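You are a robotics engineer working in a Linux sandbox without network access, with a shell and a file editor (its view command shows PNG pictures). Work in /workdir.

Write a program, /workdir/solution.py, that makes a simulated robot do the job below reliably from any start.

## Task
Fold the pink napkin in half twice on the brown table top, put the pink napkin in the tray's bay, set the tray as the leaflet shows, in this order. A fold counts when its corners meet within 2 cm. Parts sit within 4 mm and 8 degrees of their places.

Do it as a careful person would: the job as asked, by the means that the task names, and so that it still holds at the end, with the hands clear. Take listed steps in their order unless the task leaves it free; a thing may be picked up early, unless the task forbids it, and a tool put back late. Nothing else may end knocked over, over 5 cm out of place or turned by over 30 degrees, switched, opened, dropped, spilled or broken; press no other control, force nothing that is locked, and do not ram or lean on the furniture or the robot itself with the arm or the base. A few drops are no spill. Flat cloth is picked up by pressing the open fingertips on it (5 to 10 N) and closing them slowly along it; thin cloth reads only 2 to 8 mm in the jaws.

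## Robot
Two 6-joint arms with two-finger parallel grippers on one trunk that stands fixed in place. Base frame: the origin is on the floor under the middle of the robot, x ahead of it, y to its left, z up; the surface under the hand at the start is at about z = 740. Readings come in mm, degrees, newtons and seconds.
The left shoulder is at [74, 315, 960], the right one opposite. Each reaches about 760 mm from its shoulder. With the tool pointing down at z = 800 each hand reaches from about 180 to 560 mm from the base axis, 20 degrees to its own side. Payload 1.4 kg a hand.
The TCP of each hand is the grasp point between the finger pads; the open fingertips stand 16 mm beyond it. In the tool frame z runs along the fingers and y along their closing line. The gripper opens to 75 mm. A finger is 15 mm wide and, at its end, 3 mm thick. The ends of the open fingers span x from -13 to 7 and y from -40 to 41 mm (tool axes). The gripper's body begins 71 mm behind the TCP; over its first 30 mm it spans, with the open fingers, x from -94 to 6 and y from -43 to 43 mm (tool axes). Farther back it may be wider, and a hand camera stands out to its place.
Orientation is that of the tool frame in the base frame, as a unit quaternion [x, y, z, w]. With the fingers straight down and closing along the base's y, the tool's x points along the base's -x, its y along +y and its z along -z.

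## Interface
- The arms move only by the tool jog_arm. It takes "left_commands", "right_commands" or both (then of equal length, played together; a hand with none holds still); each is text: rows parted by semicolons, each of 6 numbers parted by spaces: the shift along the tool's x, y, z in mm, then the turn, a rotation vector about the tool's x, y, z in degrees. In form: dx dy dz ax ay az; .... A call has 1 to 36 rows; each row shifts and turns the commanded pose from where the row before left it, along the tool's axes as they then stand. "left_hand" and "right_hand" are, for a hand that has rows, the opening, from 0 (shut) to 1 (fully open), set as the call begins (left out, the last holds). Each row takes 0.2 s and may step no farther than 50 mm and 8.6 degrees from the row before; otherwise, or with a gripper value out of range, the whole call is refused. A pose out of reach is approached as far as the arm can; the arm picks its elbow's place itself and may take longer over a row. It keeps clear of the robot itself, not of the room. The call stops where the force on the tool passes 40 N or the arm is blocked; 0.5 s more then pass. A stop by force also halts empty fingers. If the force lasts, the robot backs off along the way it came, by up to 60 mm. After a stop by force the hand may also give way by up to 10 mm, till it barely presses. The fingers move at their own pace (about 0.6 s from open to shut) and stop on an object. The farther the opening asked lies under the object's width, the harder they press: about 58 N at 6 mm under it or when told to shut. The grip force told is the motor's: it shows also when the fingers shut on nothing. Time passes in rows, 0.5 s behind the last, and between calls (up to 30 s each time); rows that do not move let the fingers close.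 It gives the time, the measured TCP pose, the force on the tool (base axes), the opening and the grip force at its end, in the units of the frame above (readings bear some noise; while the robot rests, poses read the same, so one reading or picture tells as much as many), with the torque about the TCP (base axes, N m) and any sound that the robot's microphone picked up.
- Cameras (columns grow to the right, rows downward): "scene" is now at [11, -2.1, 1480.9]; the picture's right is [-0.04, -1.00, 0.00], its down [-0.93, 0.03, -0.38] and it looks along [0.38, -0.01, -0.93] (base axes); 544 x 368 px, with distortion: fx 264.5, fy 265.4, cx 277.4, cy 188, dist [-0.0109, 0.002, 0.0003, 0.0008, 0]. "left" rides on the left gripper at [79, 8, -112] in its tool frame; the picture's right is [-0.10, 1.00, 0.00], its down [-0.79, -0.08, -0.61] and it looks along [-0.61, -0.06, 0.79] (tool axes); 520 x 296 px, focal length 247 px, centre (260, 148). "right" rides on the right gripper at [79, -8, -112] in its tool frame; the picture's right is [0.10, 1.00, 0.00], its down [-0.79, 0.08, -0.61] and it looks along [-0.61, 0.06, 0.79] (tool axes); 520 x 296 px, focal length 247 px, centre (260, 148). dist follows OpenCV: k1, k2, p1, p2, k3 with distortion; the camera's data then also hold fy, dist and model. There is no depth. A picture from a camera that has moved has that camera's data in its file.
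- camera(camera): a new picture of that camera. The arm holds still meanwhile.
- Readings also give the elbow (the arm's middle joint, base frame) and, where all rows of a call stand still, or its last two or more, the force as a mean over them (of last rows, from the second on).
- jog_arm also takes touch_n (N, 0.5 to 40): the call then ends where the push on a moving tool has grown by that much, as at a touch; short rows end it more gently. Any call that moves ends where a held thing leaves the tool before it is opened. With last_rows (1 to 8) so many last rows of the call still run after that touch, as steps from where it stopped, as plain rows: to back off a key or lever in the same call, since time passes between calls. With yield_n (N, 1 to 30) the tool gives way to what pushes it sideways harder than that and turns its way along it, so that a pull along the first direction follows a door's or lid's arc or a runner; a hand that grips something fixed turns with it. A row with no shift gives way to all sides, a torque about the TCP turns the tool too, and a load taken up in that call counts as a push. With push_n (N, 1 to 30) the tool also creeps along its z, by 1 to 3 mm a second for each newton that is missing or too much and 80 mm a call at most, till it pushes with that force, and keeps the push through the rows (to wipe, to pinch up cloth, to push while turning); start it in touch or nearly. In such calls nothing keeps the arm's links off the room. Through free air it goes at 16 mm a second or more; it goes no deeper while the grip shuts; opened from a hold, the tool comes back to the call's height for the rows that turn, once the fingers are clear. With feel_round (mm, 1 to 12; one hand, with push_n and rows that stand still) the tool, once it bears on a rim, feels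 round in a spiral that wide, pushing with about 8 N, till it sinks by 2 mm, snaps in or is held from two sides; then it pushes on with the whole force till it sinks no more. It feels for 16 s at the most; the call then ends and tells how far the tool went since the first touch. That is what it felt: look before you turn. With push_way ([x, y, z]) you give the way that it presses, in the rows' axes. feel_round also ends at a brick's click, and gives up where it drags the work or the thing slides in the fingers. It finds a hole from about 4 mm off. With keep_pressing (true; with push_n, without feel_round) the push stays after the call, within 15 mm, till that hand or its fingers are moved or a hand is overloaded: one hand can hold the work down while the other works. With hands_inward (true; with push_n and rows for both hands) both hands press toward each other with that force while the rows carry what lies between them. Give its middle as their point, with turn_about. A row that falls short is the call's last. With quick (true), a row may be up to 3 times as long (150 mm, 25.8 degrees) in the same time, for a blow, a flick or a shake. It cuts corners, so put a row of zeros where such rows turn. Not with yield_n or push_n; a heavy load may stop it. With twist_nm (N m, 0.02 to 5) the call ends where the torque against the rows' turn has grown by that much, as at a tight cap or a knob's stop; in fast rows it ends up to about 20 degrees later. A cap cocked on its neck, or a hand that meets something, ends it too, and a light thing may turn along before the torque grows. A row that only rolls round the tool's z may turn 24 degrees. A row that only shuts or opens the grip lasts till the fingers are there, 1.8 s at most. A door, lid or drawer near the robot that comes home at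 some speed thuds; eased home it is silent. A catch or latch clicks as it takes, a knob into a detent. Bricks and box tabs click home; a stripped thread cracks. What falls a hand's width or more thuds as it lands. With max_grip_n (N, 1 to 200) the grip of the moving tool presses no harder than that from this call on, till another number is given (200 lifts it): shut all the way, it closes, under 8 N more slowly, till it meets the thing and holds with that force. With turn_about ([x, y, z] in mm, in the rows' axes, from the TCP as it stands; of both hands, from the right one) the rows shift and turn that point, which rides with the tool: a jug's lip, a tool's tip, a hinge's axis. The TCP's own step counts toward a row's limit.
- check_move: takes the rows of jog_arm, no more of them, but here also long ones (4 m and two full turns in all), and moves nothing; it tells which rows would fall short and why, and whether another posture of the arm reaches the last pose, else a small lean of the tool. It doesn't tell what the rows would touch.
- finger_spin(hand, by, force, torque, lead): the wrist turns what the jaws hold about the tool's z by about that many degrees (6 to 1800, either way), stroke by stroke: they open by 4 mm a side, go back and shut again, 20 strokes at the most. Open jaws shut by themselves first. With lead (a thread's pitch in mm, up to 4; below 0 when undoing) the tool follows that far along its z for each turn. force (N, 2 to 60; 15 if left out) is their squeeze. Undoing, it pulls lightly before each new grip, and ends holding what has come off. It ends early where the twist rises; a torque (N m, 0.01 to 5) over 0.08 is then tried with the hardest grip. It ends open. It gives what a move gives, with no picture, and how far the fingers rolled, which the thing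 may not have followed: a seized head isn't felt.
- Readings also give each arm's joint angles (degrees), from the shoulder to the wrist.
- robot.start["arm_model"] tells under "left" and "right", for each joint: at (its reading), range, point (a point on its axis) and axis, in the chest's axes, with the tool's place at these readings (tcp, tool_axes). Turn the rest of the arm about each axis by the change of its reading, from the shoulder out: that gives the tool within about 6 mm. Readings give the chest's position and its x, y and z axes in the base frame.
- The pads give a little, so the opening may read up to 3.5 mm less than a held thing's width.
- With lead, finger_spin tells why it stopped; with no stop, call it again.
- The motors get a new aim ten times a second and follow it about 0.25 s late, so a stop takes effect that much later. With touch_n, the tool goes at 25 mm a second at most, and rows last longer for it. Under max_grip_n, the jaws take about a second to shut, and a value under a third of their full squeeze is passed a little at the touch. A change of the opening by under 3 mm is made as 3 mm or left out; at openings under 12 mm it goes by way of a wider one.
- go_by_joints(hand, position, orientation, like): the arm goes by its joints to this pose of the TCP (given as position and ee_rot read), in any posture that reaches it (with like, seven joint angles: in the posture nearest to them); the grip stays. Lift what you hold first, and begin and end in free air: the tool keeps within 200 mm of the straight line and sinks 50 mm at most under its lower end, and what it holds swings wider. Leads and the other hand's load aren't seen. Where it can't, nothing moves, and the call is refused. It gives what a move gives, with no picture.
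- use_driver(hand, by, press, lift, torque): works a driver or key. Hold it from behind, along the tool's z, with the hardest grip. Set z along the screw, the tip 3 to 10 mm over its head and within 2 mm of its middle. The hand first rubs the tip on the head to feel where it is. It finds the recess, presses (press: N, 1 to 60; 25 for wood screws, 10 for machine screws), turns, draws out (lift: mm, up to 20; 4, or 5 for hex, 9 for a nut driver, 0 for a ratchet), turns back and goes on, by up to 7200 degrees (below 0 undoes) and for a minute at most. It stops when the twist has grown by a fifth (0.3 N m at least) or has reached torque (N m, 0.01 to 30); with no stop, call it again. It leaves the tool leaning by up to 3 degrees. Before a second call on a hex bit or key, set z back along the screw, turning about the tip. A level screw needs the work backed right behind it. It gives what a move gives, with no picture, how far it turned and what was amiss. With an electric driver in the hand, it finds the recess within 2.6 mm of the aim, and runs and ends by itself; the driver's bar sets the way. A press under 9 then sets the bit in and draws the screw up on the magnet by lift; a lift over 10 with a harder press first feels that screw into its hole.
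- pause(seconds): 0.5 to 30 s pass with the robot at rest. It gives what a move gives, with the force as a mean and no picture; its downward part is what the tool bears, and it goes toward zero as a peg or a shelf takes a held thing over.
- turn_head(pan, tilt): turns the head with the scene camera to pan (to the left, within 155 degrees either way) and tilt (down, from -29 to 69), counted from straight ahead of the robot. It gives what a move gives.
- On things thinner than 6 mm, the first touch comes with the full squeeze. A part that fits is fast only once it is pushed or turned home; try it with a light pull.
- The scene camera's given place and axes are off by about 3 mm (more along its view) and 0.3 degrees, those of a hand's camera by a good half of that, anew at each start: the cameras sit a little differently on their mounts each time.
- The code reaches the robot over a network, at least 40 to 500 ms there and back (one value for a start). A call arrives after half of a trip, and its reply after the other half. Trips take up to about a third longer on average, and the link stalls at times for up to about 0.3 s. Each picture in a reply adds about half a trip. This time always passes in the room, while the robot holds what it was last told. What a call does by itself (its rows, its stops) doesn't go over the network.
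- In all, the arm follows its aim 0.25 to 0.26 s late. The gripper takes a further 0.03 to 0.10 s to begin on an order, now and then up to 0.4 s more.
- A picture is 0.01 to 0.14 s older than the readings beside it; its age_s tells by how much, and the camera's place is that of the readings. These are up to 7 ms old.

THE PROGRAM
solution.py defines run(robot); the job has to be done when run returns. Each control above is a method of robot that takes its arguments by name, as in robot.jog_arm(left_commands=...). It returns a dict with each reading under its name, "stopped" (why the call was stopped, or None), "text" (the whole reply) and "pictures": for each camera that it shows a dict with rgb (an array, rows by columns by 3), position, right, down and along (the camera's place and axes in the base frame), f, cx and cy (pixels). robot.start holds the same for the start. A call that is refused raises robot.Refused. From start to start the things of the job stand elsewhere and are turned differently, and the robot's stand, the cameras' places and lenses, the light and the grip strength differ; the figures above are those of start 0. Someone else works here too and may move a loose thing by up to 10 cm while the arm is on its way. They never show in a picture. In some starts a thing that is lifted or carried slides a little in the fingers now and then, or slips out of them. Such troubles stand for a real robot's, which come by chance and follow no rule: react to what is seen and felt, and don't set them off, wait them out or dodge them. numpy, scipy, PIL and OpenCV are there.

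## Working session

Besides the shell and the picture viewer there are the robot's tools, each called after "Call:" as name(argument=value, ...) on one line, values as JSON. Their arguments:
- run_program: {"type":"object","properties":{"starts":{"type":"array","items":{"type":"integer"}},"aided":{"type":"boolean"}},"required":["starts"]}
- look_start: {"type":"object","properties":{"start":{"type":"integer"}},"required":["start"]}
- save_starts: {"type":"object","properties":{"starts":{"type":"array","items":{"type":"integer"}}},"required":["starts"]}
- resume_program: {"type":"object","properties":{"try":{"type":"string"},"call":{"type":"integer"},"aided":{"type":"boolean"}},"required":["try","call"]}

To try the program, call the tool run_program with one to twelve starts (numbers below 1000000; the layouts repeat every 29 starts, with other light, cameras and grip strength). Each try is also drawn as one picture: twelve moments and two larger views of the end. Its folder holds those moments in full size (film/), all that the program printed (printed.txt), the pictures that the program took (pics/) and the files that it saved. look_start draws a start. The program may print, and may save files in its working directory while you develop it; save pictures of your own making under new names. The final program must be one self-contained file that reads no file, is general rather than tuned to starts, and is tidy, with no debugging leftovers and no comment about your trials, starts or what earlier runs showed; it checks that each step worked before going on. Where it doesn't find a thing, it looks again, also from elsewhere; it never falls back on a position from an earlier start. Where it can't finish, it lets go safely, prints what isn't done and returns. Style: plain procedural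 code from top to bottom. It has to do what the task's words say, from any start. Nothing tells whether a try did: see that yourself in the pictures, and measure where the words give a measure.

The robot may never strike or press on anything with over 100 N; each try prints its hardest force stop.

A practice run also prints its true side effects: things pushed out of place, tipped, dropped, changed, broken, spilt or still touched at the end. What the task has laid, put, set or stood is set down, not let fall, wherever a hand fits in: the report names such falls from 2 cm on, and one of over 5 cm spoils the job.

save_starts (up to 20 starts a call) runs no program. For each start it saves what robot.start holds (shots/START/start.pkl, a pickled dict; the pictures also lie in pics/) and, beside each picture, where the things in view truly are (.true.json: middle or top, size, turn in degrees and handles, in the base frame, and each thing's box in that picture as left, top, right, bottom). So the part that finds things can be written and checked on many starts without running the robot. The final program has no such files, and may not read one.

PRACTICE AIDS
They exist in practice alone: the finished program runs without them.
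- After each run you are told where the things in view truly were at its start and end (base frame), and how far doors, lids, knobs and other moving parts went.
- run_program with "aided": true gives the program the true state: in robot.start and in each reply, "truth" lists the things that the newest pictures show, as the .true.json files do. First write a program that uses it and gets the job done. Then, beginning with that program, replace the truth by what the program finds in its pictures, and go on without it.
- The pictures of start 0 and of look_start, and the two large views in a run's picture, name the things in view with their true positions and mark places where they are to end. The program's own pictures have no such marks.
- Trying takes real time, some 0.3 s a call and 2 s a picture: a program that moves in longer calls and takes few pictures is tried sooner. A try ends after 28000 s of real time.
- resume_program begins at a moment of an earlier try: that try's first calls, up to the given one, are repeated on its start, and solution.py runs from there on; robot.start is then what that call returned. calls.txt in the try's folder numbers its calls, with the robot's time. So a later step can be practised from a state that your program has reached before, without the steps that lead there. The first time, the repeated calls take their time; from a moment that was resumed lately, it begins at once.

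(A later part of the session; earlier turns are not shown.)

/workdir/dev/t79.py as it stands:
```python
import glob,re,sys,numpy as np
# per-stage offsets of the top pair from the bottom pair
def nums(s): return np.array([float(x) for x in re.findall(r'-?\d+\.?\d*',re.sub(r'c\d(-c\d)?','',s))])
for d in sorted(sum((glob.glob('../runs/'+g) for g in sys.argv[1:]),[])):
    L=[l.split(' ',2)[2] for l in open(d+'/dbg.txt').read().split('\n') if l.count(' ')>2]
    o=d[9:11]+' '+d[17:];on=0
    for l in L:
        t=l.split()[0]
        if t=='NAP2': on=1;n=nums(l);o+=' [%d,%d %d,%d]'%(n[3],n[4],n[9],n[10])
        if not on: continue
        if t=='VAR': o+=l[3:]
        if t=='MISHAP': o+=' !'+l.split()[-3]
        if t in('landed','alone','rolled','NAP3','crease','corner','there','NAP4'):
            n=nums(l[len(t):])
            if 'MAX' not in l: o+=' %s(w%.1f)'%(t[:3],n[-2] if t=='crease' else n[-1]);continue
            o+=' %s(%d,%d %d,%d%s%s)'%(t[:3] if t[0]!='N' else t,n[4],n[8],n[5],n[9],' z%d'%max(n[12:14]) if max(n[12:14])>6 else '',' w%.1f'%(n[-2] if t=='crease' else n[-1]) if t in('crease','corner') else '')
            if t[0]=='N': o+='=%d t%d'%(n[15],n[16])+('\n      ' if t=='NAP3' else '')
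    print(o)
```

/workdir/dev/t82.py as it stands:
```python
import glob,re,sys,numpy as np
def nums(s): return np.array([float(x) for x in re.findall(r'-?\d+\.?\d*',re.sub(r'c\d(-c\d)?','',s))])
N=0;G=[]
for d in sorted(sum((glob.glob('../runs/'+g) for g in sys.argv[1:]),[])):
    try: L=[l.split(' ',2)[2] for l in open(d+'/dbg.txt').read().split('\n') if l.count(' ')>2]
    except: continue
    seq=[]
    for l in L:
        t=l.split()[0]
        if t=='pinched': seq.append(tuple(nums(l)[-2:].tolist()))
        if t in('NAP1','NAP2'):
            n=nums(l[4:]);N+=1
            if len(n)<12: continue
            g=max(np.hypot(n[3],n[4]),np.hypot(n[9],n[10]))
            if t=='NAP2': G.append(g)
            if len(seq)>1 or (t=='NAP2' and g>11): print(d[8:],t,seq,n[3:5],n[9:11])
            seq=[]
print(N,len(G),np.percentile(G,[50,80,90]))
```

Call:
run_program(starts=[435,436,438,468,440,444,445,447,450,452,458,462], aided=true)

```text
start 435: the program ran to its end; ended at 1456 s after 709 calls; force stops 0; side effects: none; picture: runs/078_start435/film.png
truly, at the start (base frame, mm): pink napkin middle [425.0, 104.0, 740.0], its own corners [[260.0, 274.0, 741.0], [258.0, -50.0, 741.0], [581.0, -59.0, 742.0], [584.0, 265.0, 741.0]], 100% lying open; brown table top top [590.0, 100.0, 740.0], turned -90.0 degrees; tray's bay top [365.0, -225.0, 748.0], turned -90.0 degrees; toasting flute middle [416.0, 327.0, 799.0], turned -170.0 degrees; copper bottle sleeve middle [311.0, 423.0, 762.0], turned -159.0 degrees; slim vase middle [288.0, 340.0, 782.0], turned -84.0 degrees; toasting flute middle [604.0, 490.0, 799.0], turned 100.0 degrees; small sparkling wine bottle middle [603.0, 378.0, 832.0], turned 172.0 degrees; silk rose middle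 [280.0, 249.0, 750.0], turned 36.0 degrees; rose block middle [410.0, 485.0, 761.0], turned -90.0 degrees; oak toast tray middle [400.0, -225.0, 754.0], turned -90.0 degrees
truly, at the end (base frame, mm): pink napkin middle [374.0, -236.0, 752.0], its own corners [[434.0, -143.0, 750.0], [436.0, -149.0, 751.0], [442.0, -153.0, 751.0], [435.0, -152.0, 749.0]], 26% lying open; brown table top top [590.0, 100.0, 740.0], turned -90.0 degrees; tray's bay top [365.0, -225.0, 748.0], turned -90.0 degrees; toasting flute middle [502.0, -123.0, 807.0], turned 42.0 degrees; copper bottle sleeve middle [502.0, -192.0, 770.0], turned 73.0 degrees; slim vase middle [503.0, -264.0, 790.0], turned -176.0 degrees; toasting flute middle [503.0, -325.0, 807.0], turned 72.0 degrees; small sparkling wine bottle middle [502.0, -192.0, 844.0], turned 80.0 degrees; silk rose middle [504.0, -264.0, 820.0], turned 126.0 degrees; rose block middle [410.0, 485.0, 761.0], turned -90.0 degrees; oak toast tray middle [400.0, -225.0, 754.0], turned -90.0 degrees

start 436: the program ran to its end; ended at 1501 s after 644 calls; force stops 0; side effects: none; picture: runs/078_start436/film.png
truly, at the start (base frame, mm): pink napkin middle [391.0, -7.0, 740.0], its own corners [[236.0, 171.0, 741.0], [216.0, -152.0, 741.0], [538.0, -177.0, 742.0], [556.0, 145.0, 746.0]], 100% lying open; brown table top top [540.0, 0.0, 740.0], turned -90.0 degrees; tray's bay top [315.0, -325.0, 748.0], turned -90.0 degrees; toasting flute middle [230.0, 414.0, 799.0], turned 43.0 degrees; copper bottle sleeve middle [201.0, 209.0, 762.0], turned -179.0 degrees; slim vase middle [594.0, 345.0, 782.0], turned -37.0 degrees; toasting flute middle [472.0, 445.0, 799.0], turned 22.0 degrees; small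 sparkling wine bottle middle [278.0, 215.0, 832.0], turned -94.0 degrees; silk rose middle [205.0, 303.0, 749.0], turned 112.0 degrees; rose block middle [360.0, 385.0, 761.0], turned -90.0 degrees; oak toast tray middle [350.0, -325.0, 754.0], turned -90.0 degrees; leaflet middle [654.0, 77.0, 873.0], turned -88.0 degrees
truly, at the end (base frame, mm): pink napkin middle [319.0, -339.0, 751.0], its own corners [[395.0, -257.0, 749.0], [402.0, -263.0, 749.0], [400.0, -269.0, 750.0], [375.0, -257.0, 749.0]], 27% lying open; brown table top top [540.0, 0.0, 740.0], turned -90.0 degrees; tray's bay top [315.0, -325.0, 748.0], turned -90.0 degrees; toasting flute middle [230.0, 414.0, 799.0], turned 43.0 degrees; copper bottle sleeve middle [453.0, -293.0, 770.0], turned -19.0 degrees; slim vase middle [453.0, -365.0, 790.0], turned -67.0 degrees; toasting flute middle [472.0, 445.0, 799.0], turned 22.0 degrees; small sparkling wine bottle middle [452.0, -292.0, 844.0], turned 93.0 degrees; silk rose middle [327.0, -76.0, 749.0], turned 47.0 degrees; rose block middle [360.0, 385.0, 761.0], turned -90.0 degrees; oak toast tray middle [350.0, -325.0, 754.0], turned -90.0 degrees; leaflet middle [654.0, 77.0, 873.0], turned -88.0 degrees
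A mishap: an edge of the napkin is not to be seen.
A mishap: the bottle has not stayed where it was put.
A mishap: the fingers have missed the rose.

start 438: the program ran to its end; ended at 1503 s after 793 calls; force stops 0; side effects: none; picture: runs/078_start438/film.png
truly, at the start (base frame, mm): pink napkin middle [375.0, 54.0, 740.0], its own corners [[210.0, 224.0, 741.0], [208.0, -100.0, 741.0], [531.0, -109.0, 742.0], [534.0, 215.0, 741.0]], 100% lying open; brown table top top [540.0, 50.0, 740.0], turned -90.0 degrees; tray's bay top [315.0, -275.0, 748.0], turned -90.0 degrees; toasting flute middle [235.0, 391.0, 799.0], turned 139.0 degrees; copper bottle sleeve middle [239.0, 268.0, 762.0], turned 101.0 degrees; slim vase middle [344.0, 343.0, 782.0], turned -167.0 degrees; toasting flute middle [444.0, 355.0, 799.0], turned -42.0 degrees; small sparkling wine bottle middle [562.0, 297.0, 832.0], turned -130.0 degrees; silk rose middle [412.0, 253.0, 749.0], turned 100.0 degrees; rose block middle [360.0, 435.0, 761.0], turned -90.0 degrees; oak toast tray middle [350.0, -275.0, 754.0], turned -90.0 degrees; leaflet middle [696.0, 17.0, 873.0], turned -99.0 degrees
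truly, at the end (base frame, mm): pink napkin middle [317.0, -286.0, 752.0], its own corners [[385.0, -198.0, 749.0], [381.0, -200.0, 751.0], [381.0, -202.0, 752.0], [384.0, -204.0, 749.0]], 26% lying open; brown table top top [540.0, 50.0, 740.0], turned -90.0 degrees; tray's bay top [316.0, -276.0, 748.0], turned -90.0 degrees; toasting flute middle [468.0, 208.0, 762.0], turned 22.0 degrees; copper bottle sleeve middle [452.0, -245.0, 770.0], turned -60.0 degrees; slim vase middle [453.0, -317.0, 790.0], turned 134.0 degrees; toasting flute middle [453.0, -176.0, 807.0], turned -89.0 degrees; small sparkling wine bottle middle [452.0, -245.0, 844.0], turned 157.0 degrees; silk rose middle [452.0, -318.0, 820.0], turned 69.0 degrees; rose block middle [360.0, 435.0, 761.0], turned -90.0 degrees; oak toast tray middle [351.0, -277.0, 754.0], turned -90.0 degrees
A mishap: the sleeve has slipped out.
A mishap: the flute has slipped out.
A mishap: the flute has slipped out.
A mishap: no hand can take the flute.
A mishap: no hand can take the flute.
A mishap: no hand can take the flute.

start 468: the program ran to its end; ended at 1502 s after 674 calls; force stops 0; side effects: toast flute is still touched; picture: runs/078_start468/film.png
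truly, at the start (base frame, mm): pink napkin middle [555.0, -9.0, 740.0], its own corners [[397.0, 166.0, 741.0], [383.0, -157.0, 741.0], [704.0, -176.0, 743.0], [719.0, 146.0, 741.0]], 100% lying open; brown table top top [690.0, 0.0, 740.0], turned -90.0 degrees; tray's bay top [465.0, -325.0, 748.0], turned -90.0 degrees; toasting flute middle [582.0, 306.0, 799.0], turned -46.0 degrees; copper bottle sleeve middle [384.0, 266.0, 762.0], turned -86.0 degrees; slim vase middle [430.0, 343.0, 782.0], turned -8.0 degrees; toasting flute middle [553.0, 214.0, 799.0], turned 30.0 degrees; small sparkling wine bottle middle [503.0, 307.0, 832.0], turned -79.0 degrees; silk rose middle [736.0, 367.0, 749.0], turned -60.0 degrees; rose block middle [510.0, 385.0, 761.0], turned -90.0 degrees; oak toast tray middle [500.0, -325.0, 754.0], turned -90.0 degrees
truly, at the end (base frame, mm): pink napkin middle [465.0, -339.0, 752.0], its own corners [[542.0, -262.0, 750.0], [548.0, -268.0, 750.0], [547.0, -272.0, 751.0], [540.0, -269.0, 749.0]], 26% lying open; brown table top top [690.0, 0.0, 740.0], turned -90.0 degrees; tray's bay top [465.0, -325.0, 748.0], turned -90.0 degrees; toasting flute middle [456.0, 256.0, 799.0], turned -36.0 degrees; copper bottle sleeve middle [603.0, -294.0, 770.0], turned -165.0 degrees; slim vase middle [603.0, -364.0, 790.0], turned -47.0 degrees; toasting flute middle [553.0, 215.0, 799.0], turned 30.0 degrees; small sparkling wine bottle middle [603.0, -293.0, 844.0], turned -150.0 degrees; silk rose middle [602.0, -363.0, 820.0], turned 118.0 degrees; rose block middle [510.0, 385.0, 761.0], turned -90.0 degrees; leaflet middle [857.0, 2.0, 873.0], turned -97.0 degrees; oak toast tray middle [500.0, -325.0, 754.0], turned -90.0 degrees
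A mishap: the fingers have missed the napkin.
A mishap: the rose is not where it was.

start 440: the program ran to its end; ended at 1361 s after 630 calls; force stops 0; side effects: none; picture: runs/078_start440/film.png
truly, at the start (base frame, mm): pink napkin middle [391.0, -55.0, 740.0], its own corners [[217.0, 105.0, 741.0], [234.0, -218.0, 741.0], [556.0, -207.0, 743.0], [540.0, 115.0, 741.0]], 100% lying open; brown table top top [590.0, -50.0, 740.0], turned -90.0 degrees; tray's bay top [365.0, -375.0, 748.0], turned -90.0 degrees; toasting flute middle [672.0, 218.0, 799.0], turned -177.0 degrees; copper bottle sleeve middle [336.0, 234.0, 762.0], turned 98.0 degrees; slim vase middle [275.0, 311.0, 782.0], turned -14.0 degrees; toasting flute middle [586.0, 163.0, 799.0], turned -61.0 degrees; small sparkling wine bottle middle [424.0, 164.0, 832.0], turned 5.0 degrees; silk rose middle [277.0, 407.0, 749.0], turned 123.0 degrees; rose block middle [410.0, 335.0, 761.0], turned -90.0 degrees; oak toast tray middle [400.0, -375.0, 754.0], turned -90.0 degrees
truly, at the end (base frame, mm): pink napkin middle [368.0, -391.0, 751.0], its own corners [[431.0, -298.0, 749.0], [430.0, -303.0, 750.0], [433.0, -310.0, 751.0], [433.0, -305.0, 749.0]], 27% lying open; brown table top top [590.0, -50.0, 740.0], turned -90.0 degrees; tray's bay top [368.0, -381.0, 748.0], turned -89.0 degrees; toasting flute middle [672.0, 218.0, 799.0], turned -177.0 degrees; copper bottle sleeve middle [504.0, -347.0, 770.0], turned 24.0 degrees; slim vase middle [381.0, -231.0, 755.0], turned 93.0 degrees; toasting flute middle [586.0, 163.0, 799.0], turned -61.0 degrees; small sparkling wine bottle middle [504.0, -348.0, 844.0], turned -62.0 degrees; silk rose middle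 [323.0, 401.0, 749.0], turned 94.0 degrees; rose block middle [410.0, 335.0, 761.0], turned -90.0 degrees; oak toast tray middle [403.0, -380.0, 754.0], turned -89.0 degrees
A mishap: the vase has slipped out.
A mishap: the fingers have missed the vase.
A mishap: the fingers have missed the vase.
A mishap: the vase has slipped out.
A mishap: no hand can take the vase.
A mishap: no hand can take the vase.
A mishap: no hand can take the vase.
A mishap: no hand can take the vase.
Stopped, because no hand can take the vase. Not done: set the vase, set the rose, set the flute, set the flute.

start 444: the program ran to its end; ended at 1277 s after 732 calls; force stops 0; side effects: none; picture: runs/078_start444/film.png
truly, at the start (base frame, mm): pink napkin middle [475.0, -96.0, 740.0], its own corners [[310.0, 74.0, 741.0], [308.0, -250.0, 741.0], [631.0, -259.0, 742.0], [634.0, 65.0, 741.0]], 100% lying open; brown table top top [640.0, -100.0, 740.0], turned -90.0 degrees; tray's bay top [415.0, -425.0, 748.0], turned -90.0 degrees; toasting flute middle [535.0, 146.0, 799.0], turned -105.0 degrees; copper bottle sleeve middle [346.0, 203.0, 762.0], turned 100.0 degrees; slim vase middle [652.0, 219.0, 782.0], turned -82.0 degrees; toasting flute middle [363.0, 344.0, 799.0], turned -76.0 degrees; small sparkling wine bottle middle [621.0, 155.0, 832.0], turned 81.0 degrees; silk rose middle [398.0, 57.0, 750.0], turned -168.0 degrees; rose block middle [460.0, 285.0, 761.0], turned -90.0 degrees; oak toast tray middle [450.0, -425.0, 754.0], turned -90.0 degrees
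truly, at the end (base frame, mm): pink napkin middle [430.0, -438.0, 754.0], its own corners [[506.0, -368.0, 750.0], [506.0, -365.0, 751.0], [508.0, -373.0, 751.0], [505.0, -371.0, 749.0]], 25% lying open; brown table top top [640.0, -100.0, 740.0], turned -90.0 degrees; tray's bay top [415.0, -425.0, 748.0], turned -90.0 degrees; toasting flute middle [552.0, -323.0, 807.0], turned 135.0 degrees; copper bottle sleeve middle [551.0, -393.0, 770.0], turned 61.0 degrees; slim vase middle [553.0, -464.0, 790.0], turned -88.0 degrees; toasting flute middle [552.0, -527.0, 807.0], turned -138.0 degrees; small sparkling wine bottle middle [551.0, -392.0, 844.0], turned 11.0 degrees; silk rose middle [553.0, -463.0, 820.0], turned 78.0 degrees; oak toast tray middle [450.0, -425.0, 754.0], turned -90.0 degrees; rose block middle [460.0, 285.0, 761.0], turned -90.0 degrees
A mishap: the rose is not where it was.

start 445: the program ran to its end; ended at 1501 s after 848 calls; force stops 0; side effects: toast flute is still touched; picture: runs/078_start445/film.png
truly, at the start (base frame, mm): pink napkin middle [475.0, -96.0, 740.0], its own corners [[310.0, 74.0, 741.0], [308.0, -250.0, 741.0], [631.0, -259.0, 742.0], [634.0, 65.0, 741.0]], 100% lying open; brown table top top [640.0, -100.0, 740.0], turned -90.0 degrees; tray's bay top [415.0, -425.0, 748.0], turned -90.0 degrees; toasting flute middle [511.0, 198.0, 799.0], turned -103.0 degrees; copper bottle sleeve middle [699.0, 171.0, 762.0], turned -114.0 degrees; slim vase middle [486.0, 107.0, 782.0], turned 174.0 degrees; toasting flute middle [684.0, 60.0, 799.0], turned -78.0 degrees; small sparkling wine bottle middle [356.0, 279.0, 832.0], turned 28.0 degrees; silk rose middle [343.0, 94.0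, 750.0], turned -152.0 degrees; rose block middle [460.0, 285.0, 761.0], turned -90.0 degrees; oak toast tray middle [450.0, -425.0, 754.0], turned -90.0 degrees
truly, at the end (base frame, mm): pink napkin middle [410.0, -426.0, 756.0], its own corners [[487.0, -357.0, 749.0], [494.0, -367.0, 751.0], [494.0, -367.0, 753.0], [487.0, -361.0, 749.0]], 23% lying open; brown table top top [640.0, -100.0, 740.0], turned -90.0 degrees; tray's bay top [415.0, -425.0, 748.0], turned -90.0 degrees; toasting flute middle [552.0, -323.0, 807.0], turned 115.0 degrees; copper bottle sleeve middle [552.0, -394.0, 770.0], turned 146.0 degrees; slim vase middle [553.0, -464.0, 790.0], turned -175.0 degrees; toasting flute middle [554.0, -530.0, 839.0], turned -140.0 degrees; small sparkling wine bottle middle [551.0, -394.0, 844.0], turned -53.0 degrees; silk rose middle [552.0, -464.0, 820.0], turned 123.0 degrees; oak toast tray middle [450.0, -425.0, 754.0], turned -90.0 degrees; leaflet middle [802.0, -222.0, 873.0], turned -101.0 degrees; rose block middle [460.0, 285.0, 761.0], turned -90.0 degrees
A mishap: the flute has swung too far in the fingers.

start 447: the program ran to its end; ended at 1501 s after 768 calls; force stops 1, the hardest at 40 N; side effects: none; picture: runs/078_start447/film.png
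truly, at the start (base frame, mm): pink napkin middle [531.0, -64.0, 740.0], its own corners [[364.0, 103.0, 741.0], [367.0, -220.0, 741.0], [689.0, -223.0, 743.0], [687.0, 99.0, 741.0]], 100% lying open; brown table top top [690.0, -50.0, 740.0], turned -90.0 degrees; tray's bay top [465.0, -375.0, 748.0], turned -90.0 degrees; toasting flute middle [369.0, 345.0, 799.0], turned 78.0 degrees; copper bottle sleeve middle [755.0, 194.0, 762.0], turned 29.0 degrees; slim vase middle [529.0, 406.0, 782.0], turned 112.0 degrees; toasting flute middle [392.0, 172.0, 799.0], turned 145.0 degrees; small sparkling wine bottle middle [502.0, 239.0, 832.0], turned -180.0 degrees; silk rose middle [614.0, 271.0, 749.0], turned 32.0 degrees; rose block middle [510.0, 335.0, 761.0], turned -90.0 degrees; oak toast tray middle [500.0, -375.0, 754.0], turned -90.0 degrees
truly, at the end (base frame, mm): pink napkin middle [473.0, -375.0, 751.0], its own corners [[557.0, -308.0, 749.0], [562.0, -310.0, 749.0], [562.0, -316.0, 751.0], [558.0, -310.0, 749.0]], 27% lying open; brown table top top [690.0, -50.0, 740.0], turned -90.0 degrees; tray's bay top [465.0, -375.0, 748.0], turned -90.0 degrees; toasting flute middle [602.0, -478.0, 807.0], turned 34.0 degrees; copper bottle sleeve middle [602.0, -344.0, 770.0], turned -62.0 degrees; slim vase middle [603.0, -415.0, 790.0], turned 11.0 degrees; toasting flute middle [602.0, -273.0, 807.0], turned 28.0 degrees; small sparkling wine bottle middle [603.0, -344.0, 844.0], turned 107.0 degrees; silk rose middle [602.0, -414.0, 820.0], turned 72.0 degrees; rose block middle [510.0, 335.0, 761.0], turned -90.0 degrees; oak toast tray middle [500.0, -375.0, 754.0], turned -90.0 degrees
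A mishap: stopped in row 5 (left hand): the arm was blocked (hand on something outside); the commanded pose is now the measured one.
A mishap: stopped in row 2 (left hand): the arm was blocked (hand on something outside); the commanded pose is now the measured one.

start 450: the program ran to its end; ended at 1437 s after 700 calls; force stops 0; side effects: none; picture: runs/078_start450/film.png
truly, at the start (base frame, mm): pink napkin middle [361.0, 5.0, 740.0], its own corners [[197.0, 175.0, 741.0], [194.0, -148.0, 741.0], [516.0, -157.0, 743.0], [520.0, 165.0, 741.0]], 100% lying open; brown table top top [540.0, 0.0, 740.0], turned -90.0 degrees; tray's bay top [315.0, -325.0, 748.0], turned -90.0 degrees; toasting flute middle [244.0, 355.0, 799.0], turned 104.0 degrees; copper bottle sleeve middle [554.0, 282.0, 762.0], turned -42.0 degrees; slim vase middle [324.0, 476.0, 782.0], turned 150.0 degrees; toasting flute middle [456.0, 219.0, 799.0], turned 84.0 degrees; small sparkling wine bottle middle [300.0, 249.0, 832.0], turned -19.0 degrees; silk rose middle [528.0, 417.0, 749.0], turned 31.0 degrees; oak toast tray middle [350.0, -325.0, 754.0], turned -90.0 degrees; rose block middle [360.0, 385.0, 761.0], turned -90.0 degrees
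truly, at the end (base frame, mm): pink napkin middle [310.0, -339.0, 754.0], its own corners [[394.0, -261.0, 750.0], [383.0, -266.0, 751.0], [388.0, -279.0, 752.0], [390.0, -266.0, 749.0]], 25% lying open; brown table top top [540.0, 0.0, 740.0], turned -90.0 degrees; tray's bay top [315.0, -325.0, 748.0], turned -90.0 degrees; toasting flute middle [453.0, -427.0, 807.0], turned 23.0 degrees; copper bottle sleeve middle [452.0, -293.0, 770.0], turned 153.0 degrees; slim vase middle [453.0, -364.0, 790.0], turned 138.0 degrees; toasting flute middle [452.0, -223.0, 807.0], turned -66.0 degrees; small sparkling wine bottle middle [452.0, -292.0, 844.0], turned -112.0 degrees; silk rose middle [452.0, -364.0, 820.0], turned 77.0 degrees; rose block middle [360.0, 385.0, 761.0], turned -90.0 degrees; oak toast tray middle [350.0, -325.0, 754.0], turned -90.0 degrees

start 452: the program ran to its end; ended at 1501 s after 648 calls; force stops 0; side effects: toast rose is still touched; picture: runs/078_start452/film.png
truly, at the start (base frame, mm): pink napkin middle [425.0, -96.0, 740.0], its own corners [[260.0, 74.0, 741.0], [258.0, -250.0, 741.0], [581.0, -259.0, 742.0], [584.0, 65.0, 741.0]], 100% lying open; brown table top top [590.0, -100.0, 740.0], turned -90.0 degrees; tray's bay top [365.0, -425.0, 748.0], turned -90.0 degrees; toasting flute middle [322.0, 246.0, 799.0], turned 43.0 degrees; copper bottle sleeve middle [349.0, 155.0, 762.0], turned 0.0 degrees; slim vase middle [477.0, 326.0, 782.0], turned 9.0 degrees; toasting flute middle [240.0, 151.0, 799.0], turned -22.0 degrees; small sparkling wine bottle middle [437.0, 183.0, 832.0], turned -160.0 degrees; silk rose middle [272.0, 55.0, 749.0], turned 150.0 degrees; rose block middle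 [410.0, 285.0, 761.0], turned -90.0 degrees; oak toast tray middle [400.0, -425.0, 754.0], turned -90.0 degrees
truly, at the end (base frame, mm): pink napkin middle [362.0, -439.0, 754.0], its own corners [[442.0, -361.0, 750.0], [412.0, -359.0, 750.0], [425.0, -363.0, 753.0], [441.0, -363.0, 749.0]], 27% lying open; tray's bay top [365.0, -425.0, 748.0], turned -90.0 degrees; toasting flute middle [322.0, 246.0, 799.0], turned 43.0 degrees; copper bottle sleeve middle [501.0, -393.0, 770.0], turned -23.0 degrees; slim vase middle [503.0, -463.0, 790.0], turned -54.0 degrees; toasting flute middle [240.0, 151.0, 799.0], turned -22.0 degrees; small sparkling wine bottle middle [502.0, -392.0, 844.0], turned 140.0 degrees; silk rose middle [504.0, -466.0, 891.0], turned 78.0 degrees; oak toast tray middle [400.0, -425.0, 754.0], turned -90.0 degrees; leaflet middle [784.0, -276.0, 873.0], turned -111.0 degrees
A mishap: the rose is not where it was.
A mishap: the fingers have missed the sleeve.

start 458: the program ran to its end; ended at 1501 s after 744 calls; force stops 0; side effects: none; picture: runs/078_start458/film.png
truly, at the start (base frame, mm): pink napkin middle [425.0, -96.0, 740.0], its own corners [[260.0, 74.0, 741.0], [258.0, -250.0, 741.0], [581.0, -259.0, 742.0], [584.0, 65.0, 741.0]], 100% lying open; brown table top top [590.0, -100.0, 740.0], turned -90.0 degrees; tray's bay top [365.0, -425.0, 748.0], turned -90.0 degrees; toasting flute middle [540.0, 262.0, 799.0], turned 11.0 degrees; copper bottle sleeve middle [321.0, 348.0, 762.0], turned -155.0 degrees; slim vase middle [250.0, 104.0, 782.0], turned -166.0 degrees; toasting flute middle [319.0, 106.0, 799.0], turned 24.0 degrees; small sparkling wine bottle middle [296.0,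 235.0, 832.0], turned 138.0 degrees; silk rose middle [501.0, 148.0, 749.0], turned 45.0 degrees; rose block middle [410.0, 285.0, 761.0], turned -90.0 degrees; oak toast tray middle [400.0, -425.0, 754.0], turned -90.0 degrees
truly, at the end (base frame, mm): pink napkin middle [360.0, -438.0, 751.0], its own corners [[437.0, -360.0, 749.0], [433.0, -360.0, 750.0], [436.0, -365.0, 751.0], [437.0, -364.0, 749.0]], 27% lying open; brown table top top [590.0, -100.0, 740.0], turned -90.0 degrees; tray's bay top [365.0, -425.0, 748.0], turned -90.0 degrees; toasting flute middle [502.0, -323.0, 807.0], turned -138.0 degrees; copper bottle sleeve middle [501.0, -393.0, 770.0], turned 177.0 degrees; slim vase middle [503.0, -463.0, 790.0], turned -43.0 degrees; toasting flute middle [524.0, 374.0, 799.0], turned -13.0 degrees; small sparkling wine bottle middle [501.0, -393.0, 844.0], turned 97.0 degrees; silk rose middle [501.0, -463.0, 820.0], turned 77.0 degrees; oak toast tray middle [400.0, -425.0, 754.0], turned -90.0 degrees; leaflet middle [774.0, -108.0, 873.0], turned -87.0 degrees; rose block middle [410.0, 285.0, 761.0], turned -90.0 degrees
A mishap: the fingers have missed the vase.
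A mishap: the fingers have missed the napkin.
A mishap: the rose is not where it was.

start 462: the program ran to its end; ended at 1467 s after 675 calls; force stops 0; side effects: none; picture: runs/078_start462/film.png
truly, at the start (base frame, mm): pink napkin middle [375.0, -46.0, 740.0], its own corners [[210.0, 124.0, 741.0], [208.0, -200.0, 741.0], [531.0, -209.0, 742.0], [534.0, 115.0, 741.0]], 100% lying open; brown table top top [540.0, -50.0, 740.0], turned -90.0 degrees; tray's bay top [315.0, -375.0, 748.0], turned -90.0 degrees; toasting flute middle [513.0, 280.0, 799.0], turned -131.0 degrees; copper bottle sleeve middle [285.0, 175.0, 762.0], turned -138.0 degrees; slim vase middle [272.0, 325.0, 782.0], turned -39.0 degrees; toasting flute middle [597.0, 192.0, 799.0], turned 151.0 degrees; small sparkling wine bottle middle [335.0, 436.0, 832.0], turned -71.0 degrees; silk rose middle [414.0, 179.0, 749.0], turned 98.0 degrees; rose block middle [360.0, 335.0, 761.0], turned -90.0 degrees; oak toast tray middle [350.0, -375.0, 754.0], turned -90.0 degrees; leaflet middle [651.0, -187.0, 873.0], turned -87.0 degrees
truly, at the end (base frame, mm): pink napkin middle [312.0, -390.0, 752.0], its own corners [[388.0, -313.0, 749.0], [393.0, -313.0, 749.0], [389.0, -316.0, 751.0], [389.0, -323.0, 749.0]], 26% lying open; brown table top top [540.0, -50.0, 740.0], turned -90.0 degrees; tray's bay top [315.0, -375.0, 748.0], turned -90.0 degrees; toasting flute middle [452.0, -477.0, 807.0], turned -156.0 degrees; copper bottle sleeve middle [452.0, -343.0, 770.0], turned -178.0 degrees; slim vase middle [453.0, -415.0, 790.0], turned 20.0 degrees; toasting flute middle [452.0, -274.0, 807.0], turned 0.0 degrees; small sparkling wine bottle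 middle [452.0, -343.0, 844.0], turned 168.0 degrees; silk rose middle [452.0, -415.0, 820.0], turned 68.0 degrees; rose block middle [360.0, 335.0, 761.0], turned -90.0 degrees; oak toast tray middle [350.0, -375.0, 754.0], turned -90.0 degrees
```

```bash
cd /workdir/dev; python3 t79.py '078*'; python3 t82.py '078*'; grep -H -E "VAR|MISHAP|STOPPED|SHORT|EXC|CROWDED" ../runs/078*/dbg.txt | sed 's/..\/runs\/078_start//;s/\/dbg.txt//' | cut -c1-150 | grep -v "left the tool"
```

```text
78 435 [742,1 0,0] cre(w1.9) cor(w2.2) lan(-3,-45 -7,-51 z42) alo(-2,-47 -6,-53 z42) NAP3(-2,-5 4,-9)=10 t27
       cre(0,-5 7,-9 w2.7) cor(0,-5 7,-8 w3.2) alo(0,-5 7,-8) the(2,-6 8,-10) NAP4(2,-6 8,-10)=12 t37
78 436 [741,-27 0,-12] cre(w1.9) cor(w1.9) lan(3,-40 -3,-43 z41) alo(8,-41 2,-44 z43) NAP3(7,-2 6,-9)=32 t20
       cre(7,-3 6,-10 w1.9) cor(8,-4 7,-10 w2.7) alo(8,-4 7,-10) the(7,-6 6,-12) NAP4(7,-6 5,-12)=27 t27 !missed
78 438 [742,-2 0,-1] cre(w1.8) cor(w2.2) lan(-11,-39 -17,-44 z43) alo(-8,-42 -14,-47 z40) NAP3(-9,-2 -9,-5)=10 t28
       cre(-7,-2 -4,-5 w3.4) cor(-4,-3 0,-5 w2.5) alo(-5,-3 -1,-5) the(-3,-2 -3,-5) NAP4(-3,-2 -3,-5)=6 t34 !has !has !has !take !take !take
78 440 [741,1 1,-1] cre(w1.9) cor(w2.2) lan(-3,-44 -10,-50 z44) alo(0,-43 -7,-48 z39) NAP3(-3,-4 -1,-9 z14)=16 t29
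       cre(-2,-4 2,-9 w1.9) cor(-2,-4 1,-10 w2.6) alo(-2,-4 1,-10) the(-1,-5 1,-12) NAP4(-1,-5 1,-11)=11 t32 !has !missed !missed !has !take !take !take !take
78 444 [745,-1 -3,-1] cre(w1.8) cor(w2.1) lan(-5,-24 -9,-28 z37) alo(-2,-23 -6,-27 z33) NAP3(-6,11 -5,7 z9)=18 t27
       cre(-5,11 -2,7 w1.8) cor(-3,7 1,0 w8.0) alo(-2,6 2,-1) the(-1,3 1,-4) NAP4(0,3 2,-5)=8 t37 !where
78 445 [744,1 -2,-2] cre(w1.9) cor(w2.2) lan(-5,-38 -7,-42 z38) alo(-4,-39 -6,-43 z35) NAP3(0,-1 3,-4)=7 t26
       cre(2,-2 5,-5 w3.2) cor(6,-7 6,-7 w3.0) alo(6,-8 6,-7) the(7,-11 6,-10) NAP4(8,-11 8,-11)=14 t45 !in
78 447 [743,3 -1,-1] cre(w1.7) cor(w2.0) lan(-6,-36 -8,-39 z42) alo(0,-35 -2,-38 z39) NAP3(2,4 5,1)=9 t37
       cre(4,4 9,1 w1.7) cor(3,3 4,-1 w3.4) alo(3,3 4,-1) the(5,-2 5,-8) NAP4(4,-2 4,-8)=9 t31 !the !the
78 450 [742,-3 0,-4] cre(w2.0) cor(w2.0) lan(-13,-39 -18,-42 z43) alo(-9,-41 -14,-44 z38) NAP3(-5,-2 -5,-5)=7 t24
       cre(-5,-2 -5,-8 w1.6) cor(-11,-5 -7,-16 w2.3) alo(-11,-5 -7,-16) the(-11,-5 -6,-18) NAP4(-11,-5 -6,-19)=20 t46
78 452 [742,-2 0,-1] cre(w2.0) cor(w2.1) lan(-11,-35 -13,-37 z39) alo(-18,-36 -20,-38 z37) NAP3(-17,-25 -11,-24 z35)=46 t38
       cre(-18,-25 -12,-24 z35 w2.0) cor(-27,-24 -19,-23 z36 w3.4) alo(-28,-21 -20,-21 z35) the(-30,3 -17,-3) NAP4(-31,2 -18,-2)=31 t40 !missed
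78 458 [741,1 1,-3] cre(w1.9) cor(w2.2) lan(-11,-36 -16,-39 z37) alo(-9,-36 -14,-38 z37) NAP3(-6,2 -4,-1)=7 t30
       cre(-5,2 -3,-1 w3.4) cor(-5,1 -1,-3 w2.5) alo(-5,1 -1,-3) the(-3,0 -1,-5) NAP4(-4,0 -1,-5)=5 t28 !where
78 462 [741,2 1,-5] cre(w2.0) cor(w2.0) lan(-10,-34 -19,-39 z45) alo(-6,-35 -15,-41 z43) NAP3(-2,4 -4,1)=13 t24
       cre(1,3 -2,0 w3.4) cor(3,2 0,0 w2.4) alo(2,2 0,0) the(5,-1 1,-4) NAP4(5,0 1,-3)=10 t37
78 468 [742,-2 0,-4] cre(w1.9) cor(w2.2) lan(-7,-38 -12,-42 z39) alo(-2,-42 -7,-45 z37) NAP3(1,-3 0,-9 z13)=15 t22
       cre(3,-4 3,-9 w3.3) cor(5,-4 6,-9 w3.0) alo(5,-4 6,-9) the(6,-6 5,-11) NAP4(6,-6 5,-10)=11 t35 !where
078_start436 NAP2 [(1.9, 2.3)] [-27.  -2.] [-12.  -6.]
078_start440 NAP2 [(2.2, 2.2)] [ 1. -5.] [ -1. -12.]
078_start447 NAP2 [(2.0, 2.4)] [ 3. -3.] [ -1. -11.]
078_start458 NAP1 [(1.8, 0.0), (2.3, 2.2)] [-205.   21.] [-217.   17.]
078_start462 NAP2 [(1.7, 2.0)] [ 2. -6.] [ -5. -13.]
078_start468 NAP2 [(2.2, 0.0), (2.2, 2.2), (1.9, 1.9), (2.2, 1.9)] [-2. -6.] [-4. -8.]
24 12 [10.12395732 11.84234787 13.73970891]
436:#92 t291 MISHAP an edge of the napkin is not to be seen
436:#146 t447 MISHAP the bottle has not stayed where it was put
436:#592 t1397 MISHAP the fingers have missed the rose
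438:#214 t454 SHORT ["left hand out of reach, approached as far as the arm can: row 5 (row 5: the arm would meet the robot's body; short by 7.0 mm and
438:#272 t583 MISHAP the sleeve has slipped out
438:#642 t1208 MISHAP the flute has slipped out
438:#762 t1437 MISHAP the flute has slipped out
438:#778 t1464 MISHAP no hand can take the flute
438:#789 t1491 MISHAP no hand can take the flute
438:#792 t1498 MISHAP no hand can take the flute
440:#461 t912 MISHAP the vase has slipped out
440:#484 t960 MISHAP the fingers have missed the vase
440:#526 t1077 MISHAP the fingers have missed the vase
440:#556 t1139 MISHAP the vase has slipped out
440:#592 t1216 MISHAP no hand can take the vase
440:#595 t1250 MISHAP no hand can take the vase
440:#626 t1321 MISHAP no hand can take the vase
440:#629 t1356 MISHAP no hand can take the vase
444:#197 t397 SHORT ['left hand out of reach, approached as far as the arm can: row 8 (row 8: the arm would meet the other arm; short by 5.0 mm and 0.
444:#198 t398 SHORT ['left hand out of reach, approached as far as the arm can: row 8 (row 8: the arm would meet the other arm; short by 5.0 mm and 0.
444:#481 t874 MISHAP the rose is not where it was
445:#796 t1415 MISHAP the flute has swung too far in the fingers
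447:#95 t234 VAR forced left -3.5
447:#169 t395 STOPPED stopped in row 2 (left hand): the force on the tool passed its limit at 40 N (the readings are from after the stop); the command
447:#425 t885 STOPPED stopped in row 5 (left hand): the arm was blocked (hand on something outside); the commanded pose is now the measured one {}
447:#425 t885 MISHAP stopped in row 5 (left hand): the arm was blocked (hand on something outside); the commanded pose is now the measured one
447:#451 t936 STOPPED stopped in row 2 (left hand): the arm was blocked (hand on something outside); the commanded pose is now the measured one {}
447:#451 t936 MISHAP stopped in row 2 (left hand): the arm was blocked (hand on something outside); the commanded pose is now the measured one
452:#51 t157 MISHAP the rose is not where it was
452:#254 t678 MISHAP the fingers have missed the sleeve
458:#52 t134 SHORT ["left hand out of reach, approached as far as the arm can: row 6 (row 6: the arm would meet the robot's body; short by 6.0 mm and 
458:#54 t136 SHORT ["left hand out of reach, approached as far as the arm can: row 1 (row 1: the arm would meet the robot's body; short by 5.0 mm and 
458:#56 t139 MISHAP the fingers have missed the vase
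458:#145 t347 MISHAP the fingers have missed the napkin
458:#579 t1214 MISHAP the rose is not where it was
468:#90 t238 VAR forced right 10
468:#101 t262 MISHAP the fingers have missed the napkin
468:#559 t1266 MISHAP the rose is not where it was
```

```bash
cd /workdir/dev; for d in ../runs/078*; do echo -n "${d: -3} "; grep -E " rock | pinched " $d/dbg.txt | sed -E 's/^#[0-9]+ t[0-9]+ +//;s/pinched.*(\[[0-9., ]+\])$/P\1 |/;s/rock //' | tr '\n' ';' | cut -c1-520; echo; done; for d in ../runs/078*; do echo -n "${d: -3} "; grep CHECKP $d/dbg.txt | cut -d' ' -f2 | tr '\n' ' '; echo; done
```

```text
435 l 0.20 16 r 0.28 10;l -0.27 10 r -0.22 8;l 0.32 12 r 0.06 7;l -0.34 12 r 0.09 6;l 0.27 11 r 0.07 8;P[2.4, 1.9] |;l -0.12 9 r -0.15 7;l -0.12 10 r 0.21 8;l -0.11 9 r -0.14 8;l -0.13 9 r 0.09 6;P[2.2, 1.6] |;

436 l 0.37 13 r 0.28 12;l -0.29 12 r -0.21 10;l 0.11 11 r 0.34 11;l 0.02 9 r -0.25 8;l 0.10 11 r 0.18 9;P[2.3, 2.3] |;l 0.23 8 r 0.26 11;l -0.19 8 r -0.17 7;l 0.19 7 r -0.06 7;l -0.19 7 r -0.03 6;l 0.05 6 r -0.10 6;P[1.9, 2.3] |;

438 l 0.25 15 r 0.23 12;l -0.34 14 r -0.29 11;l 0.37 13 r 0.24 10;l -0.35 14 r -0.23 10;l 0.30 11 r 0.24 10;P[2.2, 2.0] |;l -0.25 11 r 0.00 12;l 0.32 10 r -0.04 12;l -0.27 9 r 0.03 11;l 0.17 10 r 0.00 13;l -0.25 9 r 0.05 11;P[2.0, 2.2] |;

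440 l 0.38 12 r -0.15 7;l -0.27 10 r 0.13 7;l 0.23 9 r -0.11 6;l -0.27 11 r -0.11 5;l 0.24 10 r -0.13 6;P[2.2, 2.2] |;l -0.15 9 r 0.03 11;l 0.27 9 r 0.06 12;l -0.21 9 r 0.04 10;l 0.25 11 r 0.05 11;l -0.25 10 r 0.09 10;P[2.2, 2.2] |;

444 l 0.18 7 r 0.20 12;l -0.17 6 r -0.28 10;l 0.18 8 r 0.27 9;l -0.20 7 r -0.28 9;l 0.22 7 r 0.32 10;P[2.2, 1.8] |;l 0.14 10 r -0.20 10;l -0.23 8 r 0.27 10;l 0.19 8 r -0.19 7;l -0.25 9 r 0.26 10;l 0.23 8 r -0.23 9;P[2.2, 2.2] |;

445 l 0.17 9 r 0.06 11;l -0.24 8 r 0.05 12;l 0.21 8 r 0.07 12;l -0.20 8 r 0.03 11;l 0.08 7 r 0.05 12;P[2.4, 2.2] |;l -0.19 7 r 0.19 10;l 0.10 7 r -0.23 8;l 0.15 7 r 0.24 8;l 0.09 6 r -0.21 8;l 0.11 7 r 0.20 6;P[2.4, 2.2] |;

447 l 0.18 8 r -0.01 7;l -0.17 7 r 0.01 6;l 0.17 6 r 0.03 7;l -0.18 8 r 0.05 8;l 0.12 6 r 0.01 7;P[2.0, 2.0] |;l 0.22 7 r 0.15 9;l 0.16 6 r -0.18 7;l 0.15 6 r 0.16 10;l 0.18 8 r -0.06 8;l 0.12 7 r -0.13 8;P[2.0, 2.4] |;

450 l 0.35 14 r 0.22 8;l -0.33 12 r -0.13 6;l 0.27 12 r -0.10 6;l -0.30 11 r -0.04 5;l 0.34 10 r -0.06 6;P[2.3, 2.3] |;l 0.09 7 r 0.11 5;P[2.0, 2.0] |;

452 l 0.17 8 r 0.15 10;l -0.16 6 r -0.25 10;l 0.12 7 r 0.22 8;l 0.13 5 r -0.26 10;l 0.16 7 r 0.25 8;P[2.2, 1.7] |;l 0.18 8 r -0.12 8;l -0.20 7 r -0.15 8;l 0.21 7 r -0.12 8;l -0.16 7 r -0.14 8;l 0.16 7 r -0.12 9;P[2.2, 2.4] |;

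458 l 0.29 11 r -0.14 12;l -0.28 10 r 0.29 9;l 0.23 8 r -0.27 10;l -0.22 9 r 0.31 11;l 0.00 7 r -0.25 11;P[1.8, 0.0] |;l 0.20 10 r -0.04 12;l -0.19 7 r -0.07 11;l 0.16 9 r -0.10 11;l -0.23 8 r -0.04 11;l 0.18 8 r -0.08 10;P[2.3, 2.2] |;l 0.14 8 r -0.24 10;l -0.17 8 r 0.28 9;l 0.17 7 r -0.29 11;l -0.15 7 r 0.31 8;l 0.23 8 r -0.28 9;P[2.2, 2.2] |;

462 l 0.36 15 r 0.05 2;l -0.34 13 r 0.04 4;l 0.33 12 r 0.07 4;l -0.34 11 r 0.06 3;l 0.39 12 r 0.07 4;P[2.4, 1.7] |;l -0.18 11 r -0.08 8;l 0.26 9 r -0.09 8;l -0.24 10 r -0.05 6;l 0.30 8 r -0.07 7;l -0.28 9 r -0.01 7;P[1.7, 2.0] |;

468 l -0.09 11 r 0.22 9;l -0.08 11 r -0.19 6;l -0.05 11 r 0.12 5;P[2.2, 1.9] |;l -0.30 13 r -0.29 11;l 0.23 8 r -0.17 8;l 0.17 9 r -0.18 7;l -0.19 8 r -0.17 8;l 0.20 8 r -0.19 8;P[2.2, 0.0] |;l -0.23 11 r 0.24 8;l 0.23 7 r -0.22 8;l -0.26 9 r 0.21 7;l 0.24 8 r -0.17 7;l -0.12 9 r 0.25 7;P[2.2, 2.2] |;l 0.18 9 r -0.16 9;l -0.22 9 r 0.28 8;l 0.23 7 r -0.22 9;l -0.26 9 r 0.24 7;l 0.23 8 r -0.22 9;P[1.9, 1.9] |;l -0.12 9 r 0.18 7;l -0.15 10 r -0.21 7;l -0.17 10 r 0.20 6;l -0.13 10 r -0.15 7;l -0.19 10 r 0.08 6;P[2.2, 1.9] 

435 t120 t263 t351 t446 t541 t760 t893 t1022 t1187 t1313 t1441 
436 t208 t278 t668 t759 t855 t996 t1166 t1311 
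438 t112 t315 t392 t478 t561 t730 t847 t962 t1122 t1412 
440 t118 t235 t315 t403 t483 t689 t813 
444 t107 t221 t347 t433 t515 t620 t735 t864 t1057 t1162 t1265 
445 t108 t334 t418 t500 t599 t707 t817 t933 t1084 t1214 
447 t117 t193 t288 t377 t471 t594 t723 t861 t1188 t1356 t1487 
450 t132 t250 t337 t432 t526 t656 t793 t970 t1142 t1281 t1422 
452 t134 t345 t442 t551 t659 t994 t1130 t1281 
458 t112 t533 t615 t707 t799 t915 t1028 t1156 t1378 
462 t131 t266 t353 t449 t550 t718 t862 t1003 t1166 t1312 t1451 
468 t122 t195 t524 t624 t728 t848 t988 t1135 t1472 
```

```bash
cd /workdir/dev; awk -F'[# ]' '$2>=440' ../runs/078_start440/dbg.txt | grep -v lags | cut -c1-170; echo; awk -F'[# ]' '$2>=625' ../runs/078_start438/dbg.txt | grep -v -E "lags|run up|AIM|  D |hole|load" | cut -c1-170
```

```text
#442 t864 left vase 0.92 2,-8,2 true -2,-3,0 t0
#445 t871 survey lost ro 0.03/0.61
#453 t891 7 bl 74/0 !!10 | fl 76/52 0 | fl 79/48 3 | va 63/77 6 | ro_ 71/59 5
#453 t891 plan right vase h42 p35 w56 399,-118 to 501,-419 room 40
#456 t898 confirm 0.83 [-2.1  6.7 -3.1]
#459 t906 gripped 28.8 of 32.0
#461 t912 STOPPED stopped in row 9 (right hand): the held thing left the tool; the commanded pose is now the measured one {}
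#461 t912 MISHAP the vase has slipped out
#468 t925 survey lost
#476 t943 7 bl 74/0 !!10 | fl 76/52 0 | fl 79/48 3 | ro_ 71/59 5 | va_ 66/78 3
#477 t943 plan right vase h34 p88 w45 369,-221 to 341,-165 room 5
#479 t950 confirm 0.78 [-0.6  0.7 -0.8]
#484 t960 gripped 0.0 of 32.0
#484 t960 MISHAP the fingers have missed the vase
#491 t971 survey lost fl 0.73/0.74 fl 0.64/0.65 ro 0.56/0.56 va 0.54/inf
#519 t1035 7 bl 74/0 !!10 | va_ 65/60 2 | fl 74/58 0 | fl 72/54 0 | ro_ 69/44 5
#520 t1035 plan right vase h34 p73 w45 374,-229 to 341,-168 room 0
#522 t1069 confirm 0.75 [ 0.2  0.6 -1.4]
#526 t1077 gripped 0.0 of 32.0
#526 t1077 MISHAP the fingers have missed the vase
#533 t1088 survey lost va 0.50/inf
#541 t1106 7 bl 74/0 !!10 | fl 74/58 0 | fl 72/54 0 | ro_ 69/44 5 | va_ 67/67 2
#542 t1106 plan left vase h35 p57 w45 391,-220 to 370,-132 room 3
#545 t1120 confirm 0.86 [-0.6 -3.8  0.4]
#552 t1131 gripped 29.1 of 32.0
#556 t1139 STOPPED stopped in row 17 (left hand): the held thing left the tool; the commanded pose is now the measured one {}
#556 t1139 MISHAP the vase has slipped out
#563 t1154 survey lost fl 0.74/0.73 fl 0.64/0.65 ro 0.59/0.59
#591 t1216 7 bl 74/0 !!10 | va_ 67/60 2 | fl 76/54 0 | fl 68/52 0 | ro_ 70/44 6
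#592 t1216 MISHAP no hand can take the vase
#595 t1250 MISHAP no hand can take the vase
#597 t1256 survey lost va 0.55/0.55 fl 0.74/0.74 fl 0.64/0.65 ro 0.60/0.60
#625 t1321 7 bl 74/0 !!10 | va_ 67/49 2 | fl 76/54 0 | fl 70/52 1 | ro_ 70/47 5
#626 t1321 MISHAP no hand can take the vase
#629 t1356 MISHAP no hand can take the vase

#628 t1173 left flute 0.59 -22,-10,4 true -32,-14,0 t0
#631 t1179 plan right flute h55 p35 w69 375,-19 to 459,-175 room 49
#634 t1186 confirm 0.73 [-4.8 -0.4 -4. ]
#637 t1193 gripped 43.2 of 45.0
#642 t1208 STOPPED stopped in row 2 (right hand): the held thing left the tool; the commanded pose is now the measured one {}
#642 t1208 MISHAP the flute has slipped out
#649 t1220 survey lost
#657 t1239 7 bl 62/0 6 | fl 75/54 1 | fl_ 67/57 !!12
#658 t1239 plan right flute h54 p88 w67 543,-62 to 421,-55 room 14
#660 t1252 confirm 0.83 [-9.2 -5.3 -0.9]
#663 t1259 gripped 45.4 of 43.5
#677 t1288 left flute 0.82 3,1,0 true 5,-6,0 t87
#680 t1297 plan right flute h56 p50 w69 375,-25 to 370,-26 room 20
#682 t1306 confirm 0.79 [ 3.  -2.7  0.2]
#686 t1314 gripped 45.4 of 45.0
#702 t1340 left flute 0.78 7,5,1 true 1,5,0 t0
#705 t1346 plan right flute h55 p35 w69 374,-23 to 459,-175 room 49
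#709 t1355 confirm 0.70 [ 0.  -0.3 -1. ]
#713 t1362 gripped 44.6 of 45.0
#728 t1387 D touch 0
#745 t1406 D low 19[0,1]
#750 t1412 left flute 0.84 -8,-1,1 true -6,-1,0 t1
#750 t1412 CHECKPOINT 9
#753 t1418 plan left flute h55 p35 w69 234,388 to 400,-7 room 24
#757 t1425 confirm 0.75 [-9.8  4.8 -2.7]
#760 t1432 gripped 44.5 of 45.0
#762 t1437 STOPPED stopped in row 18 (left hand): the held thing left the tool; the commanded pose is now the measured one {}
#762 t1437 MISHAP the flute has slipped out
#769 t1448 survey lost
#777 t1464 7 bl 62/0 6 | fl_ 54/18 !!555
#778 t1464 MISHAP no hand can take the flute
#780 t1472 survey lost fl 0.43/0.44
#788 t1491 7 bl 62/0 6 | fl_ 53/37 !!154
#789 t1491 MISHAP no hand can take the flute
#792 t1498 MISHAP no hand can take the flute
```

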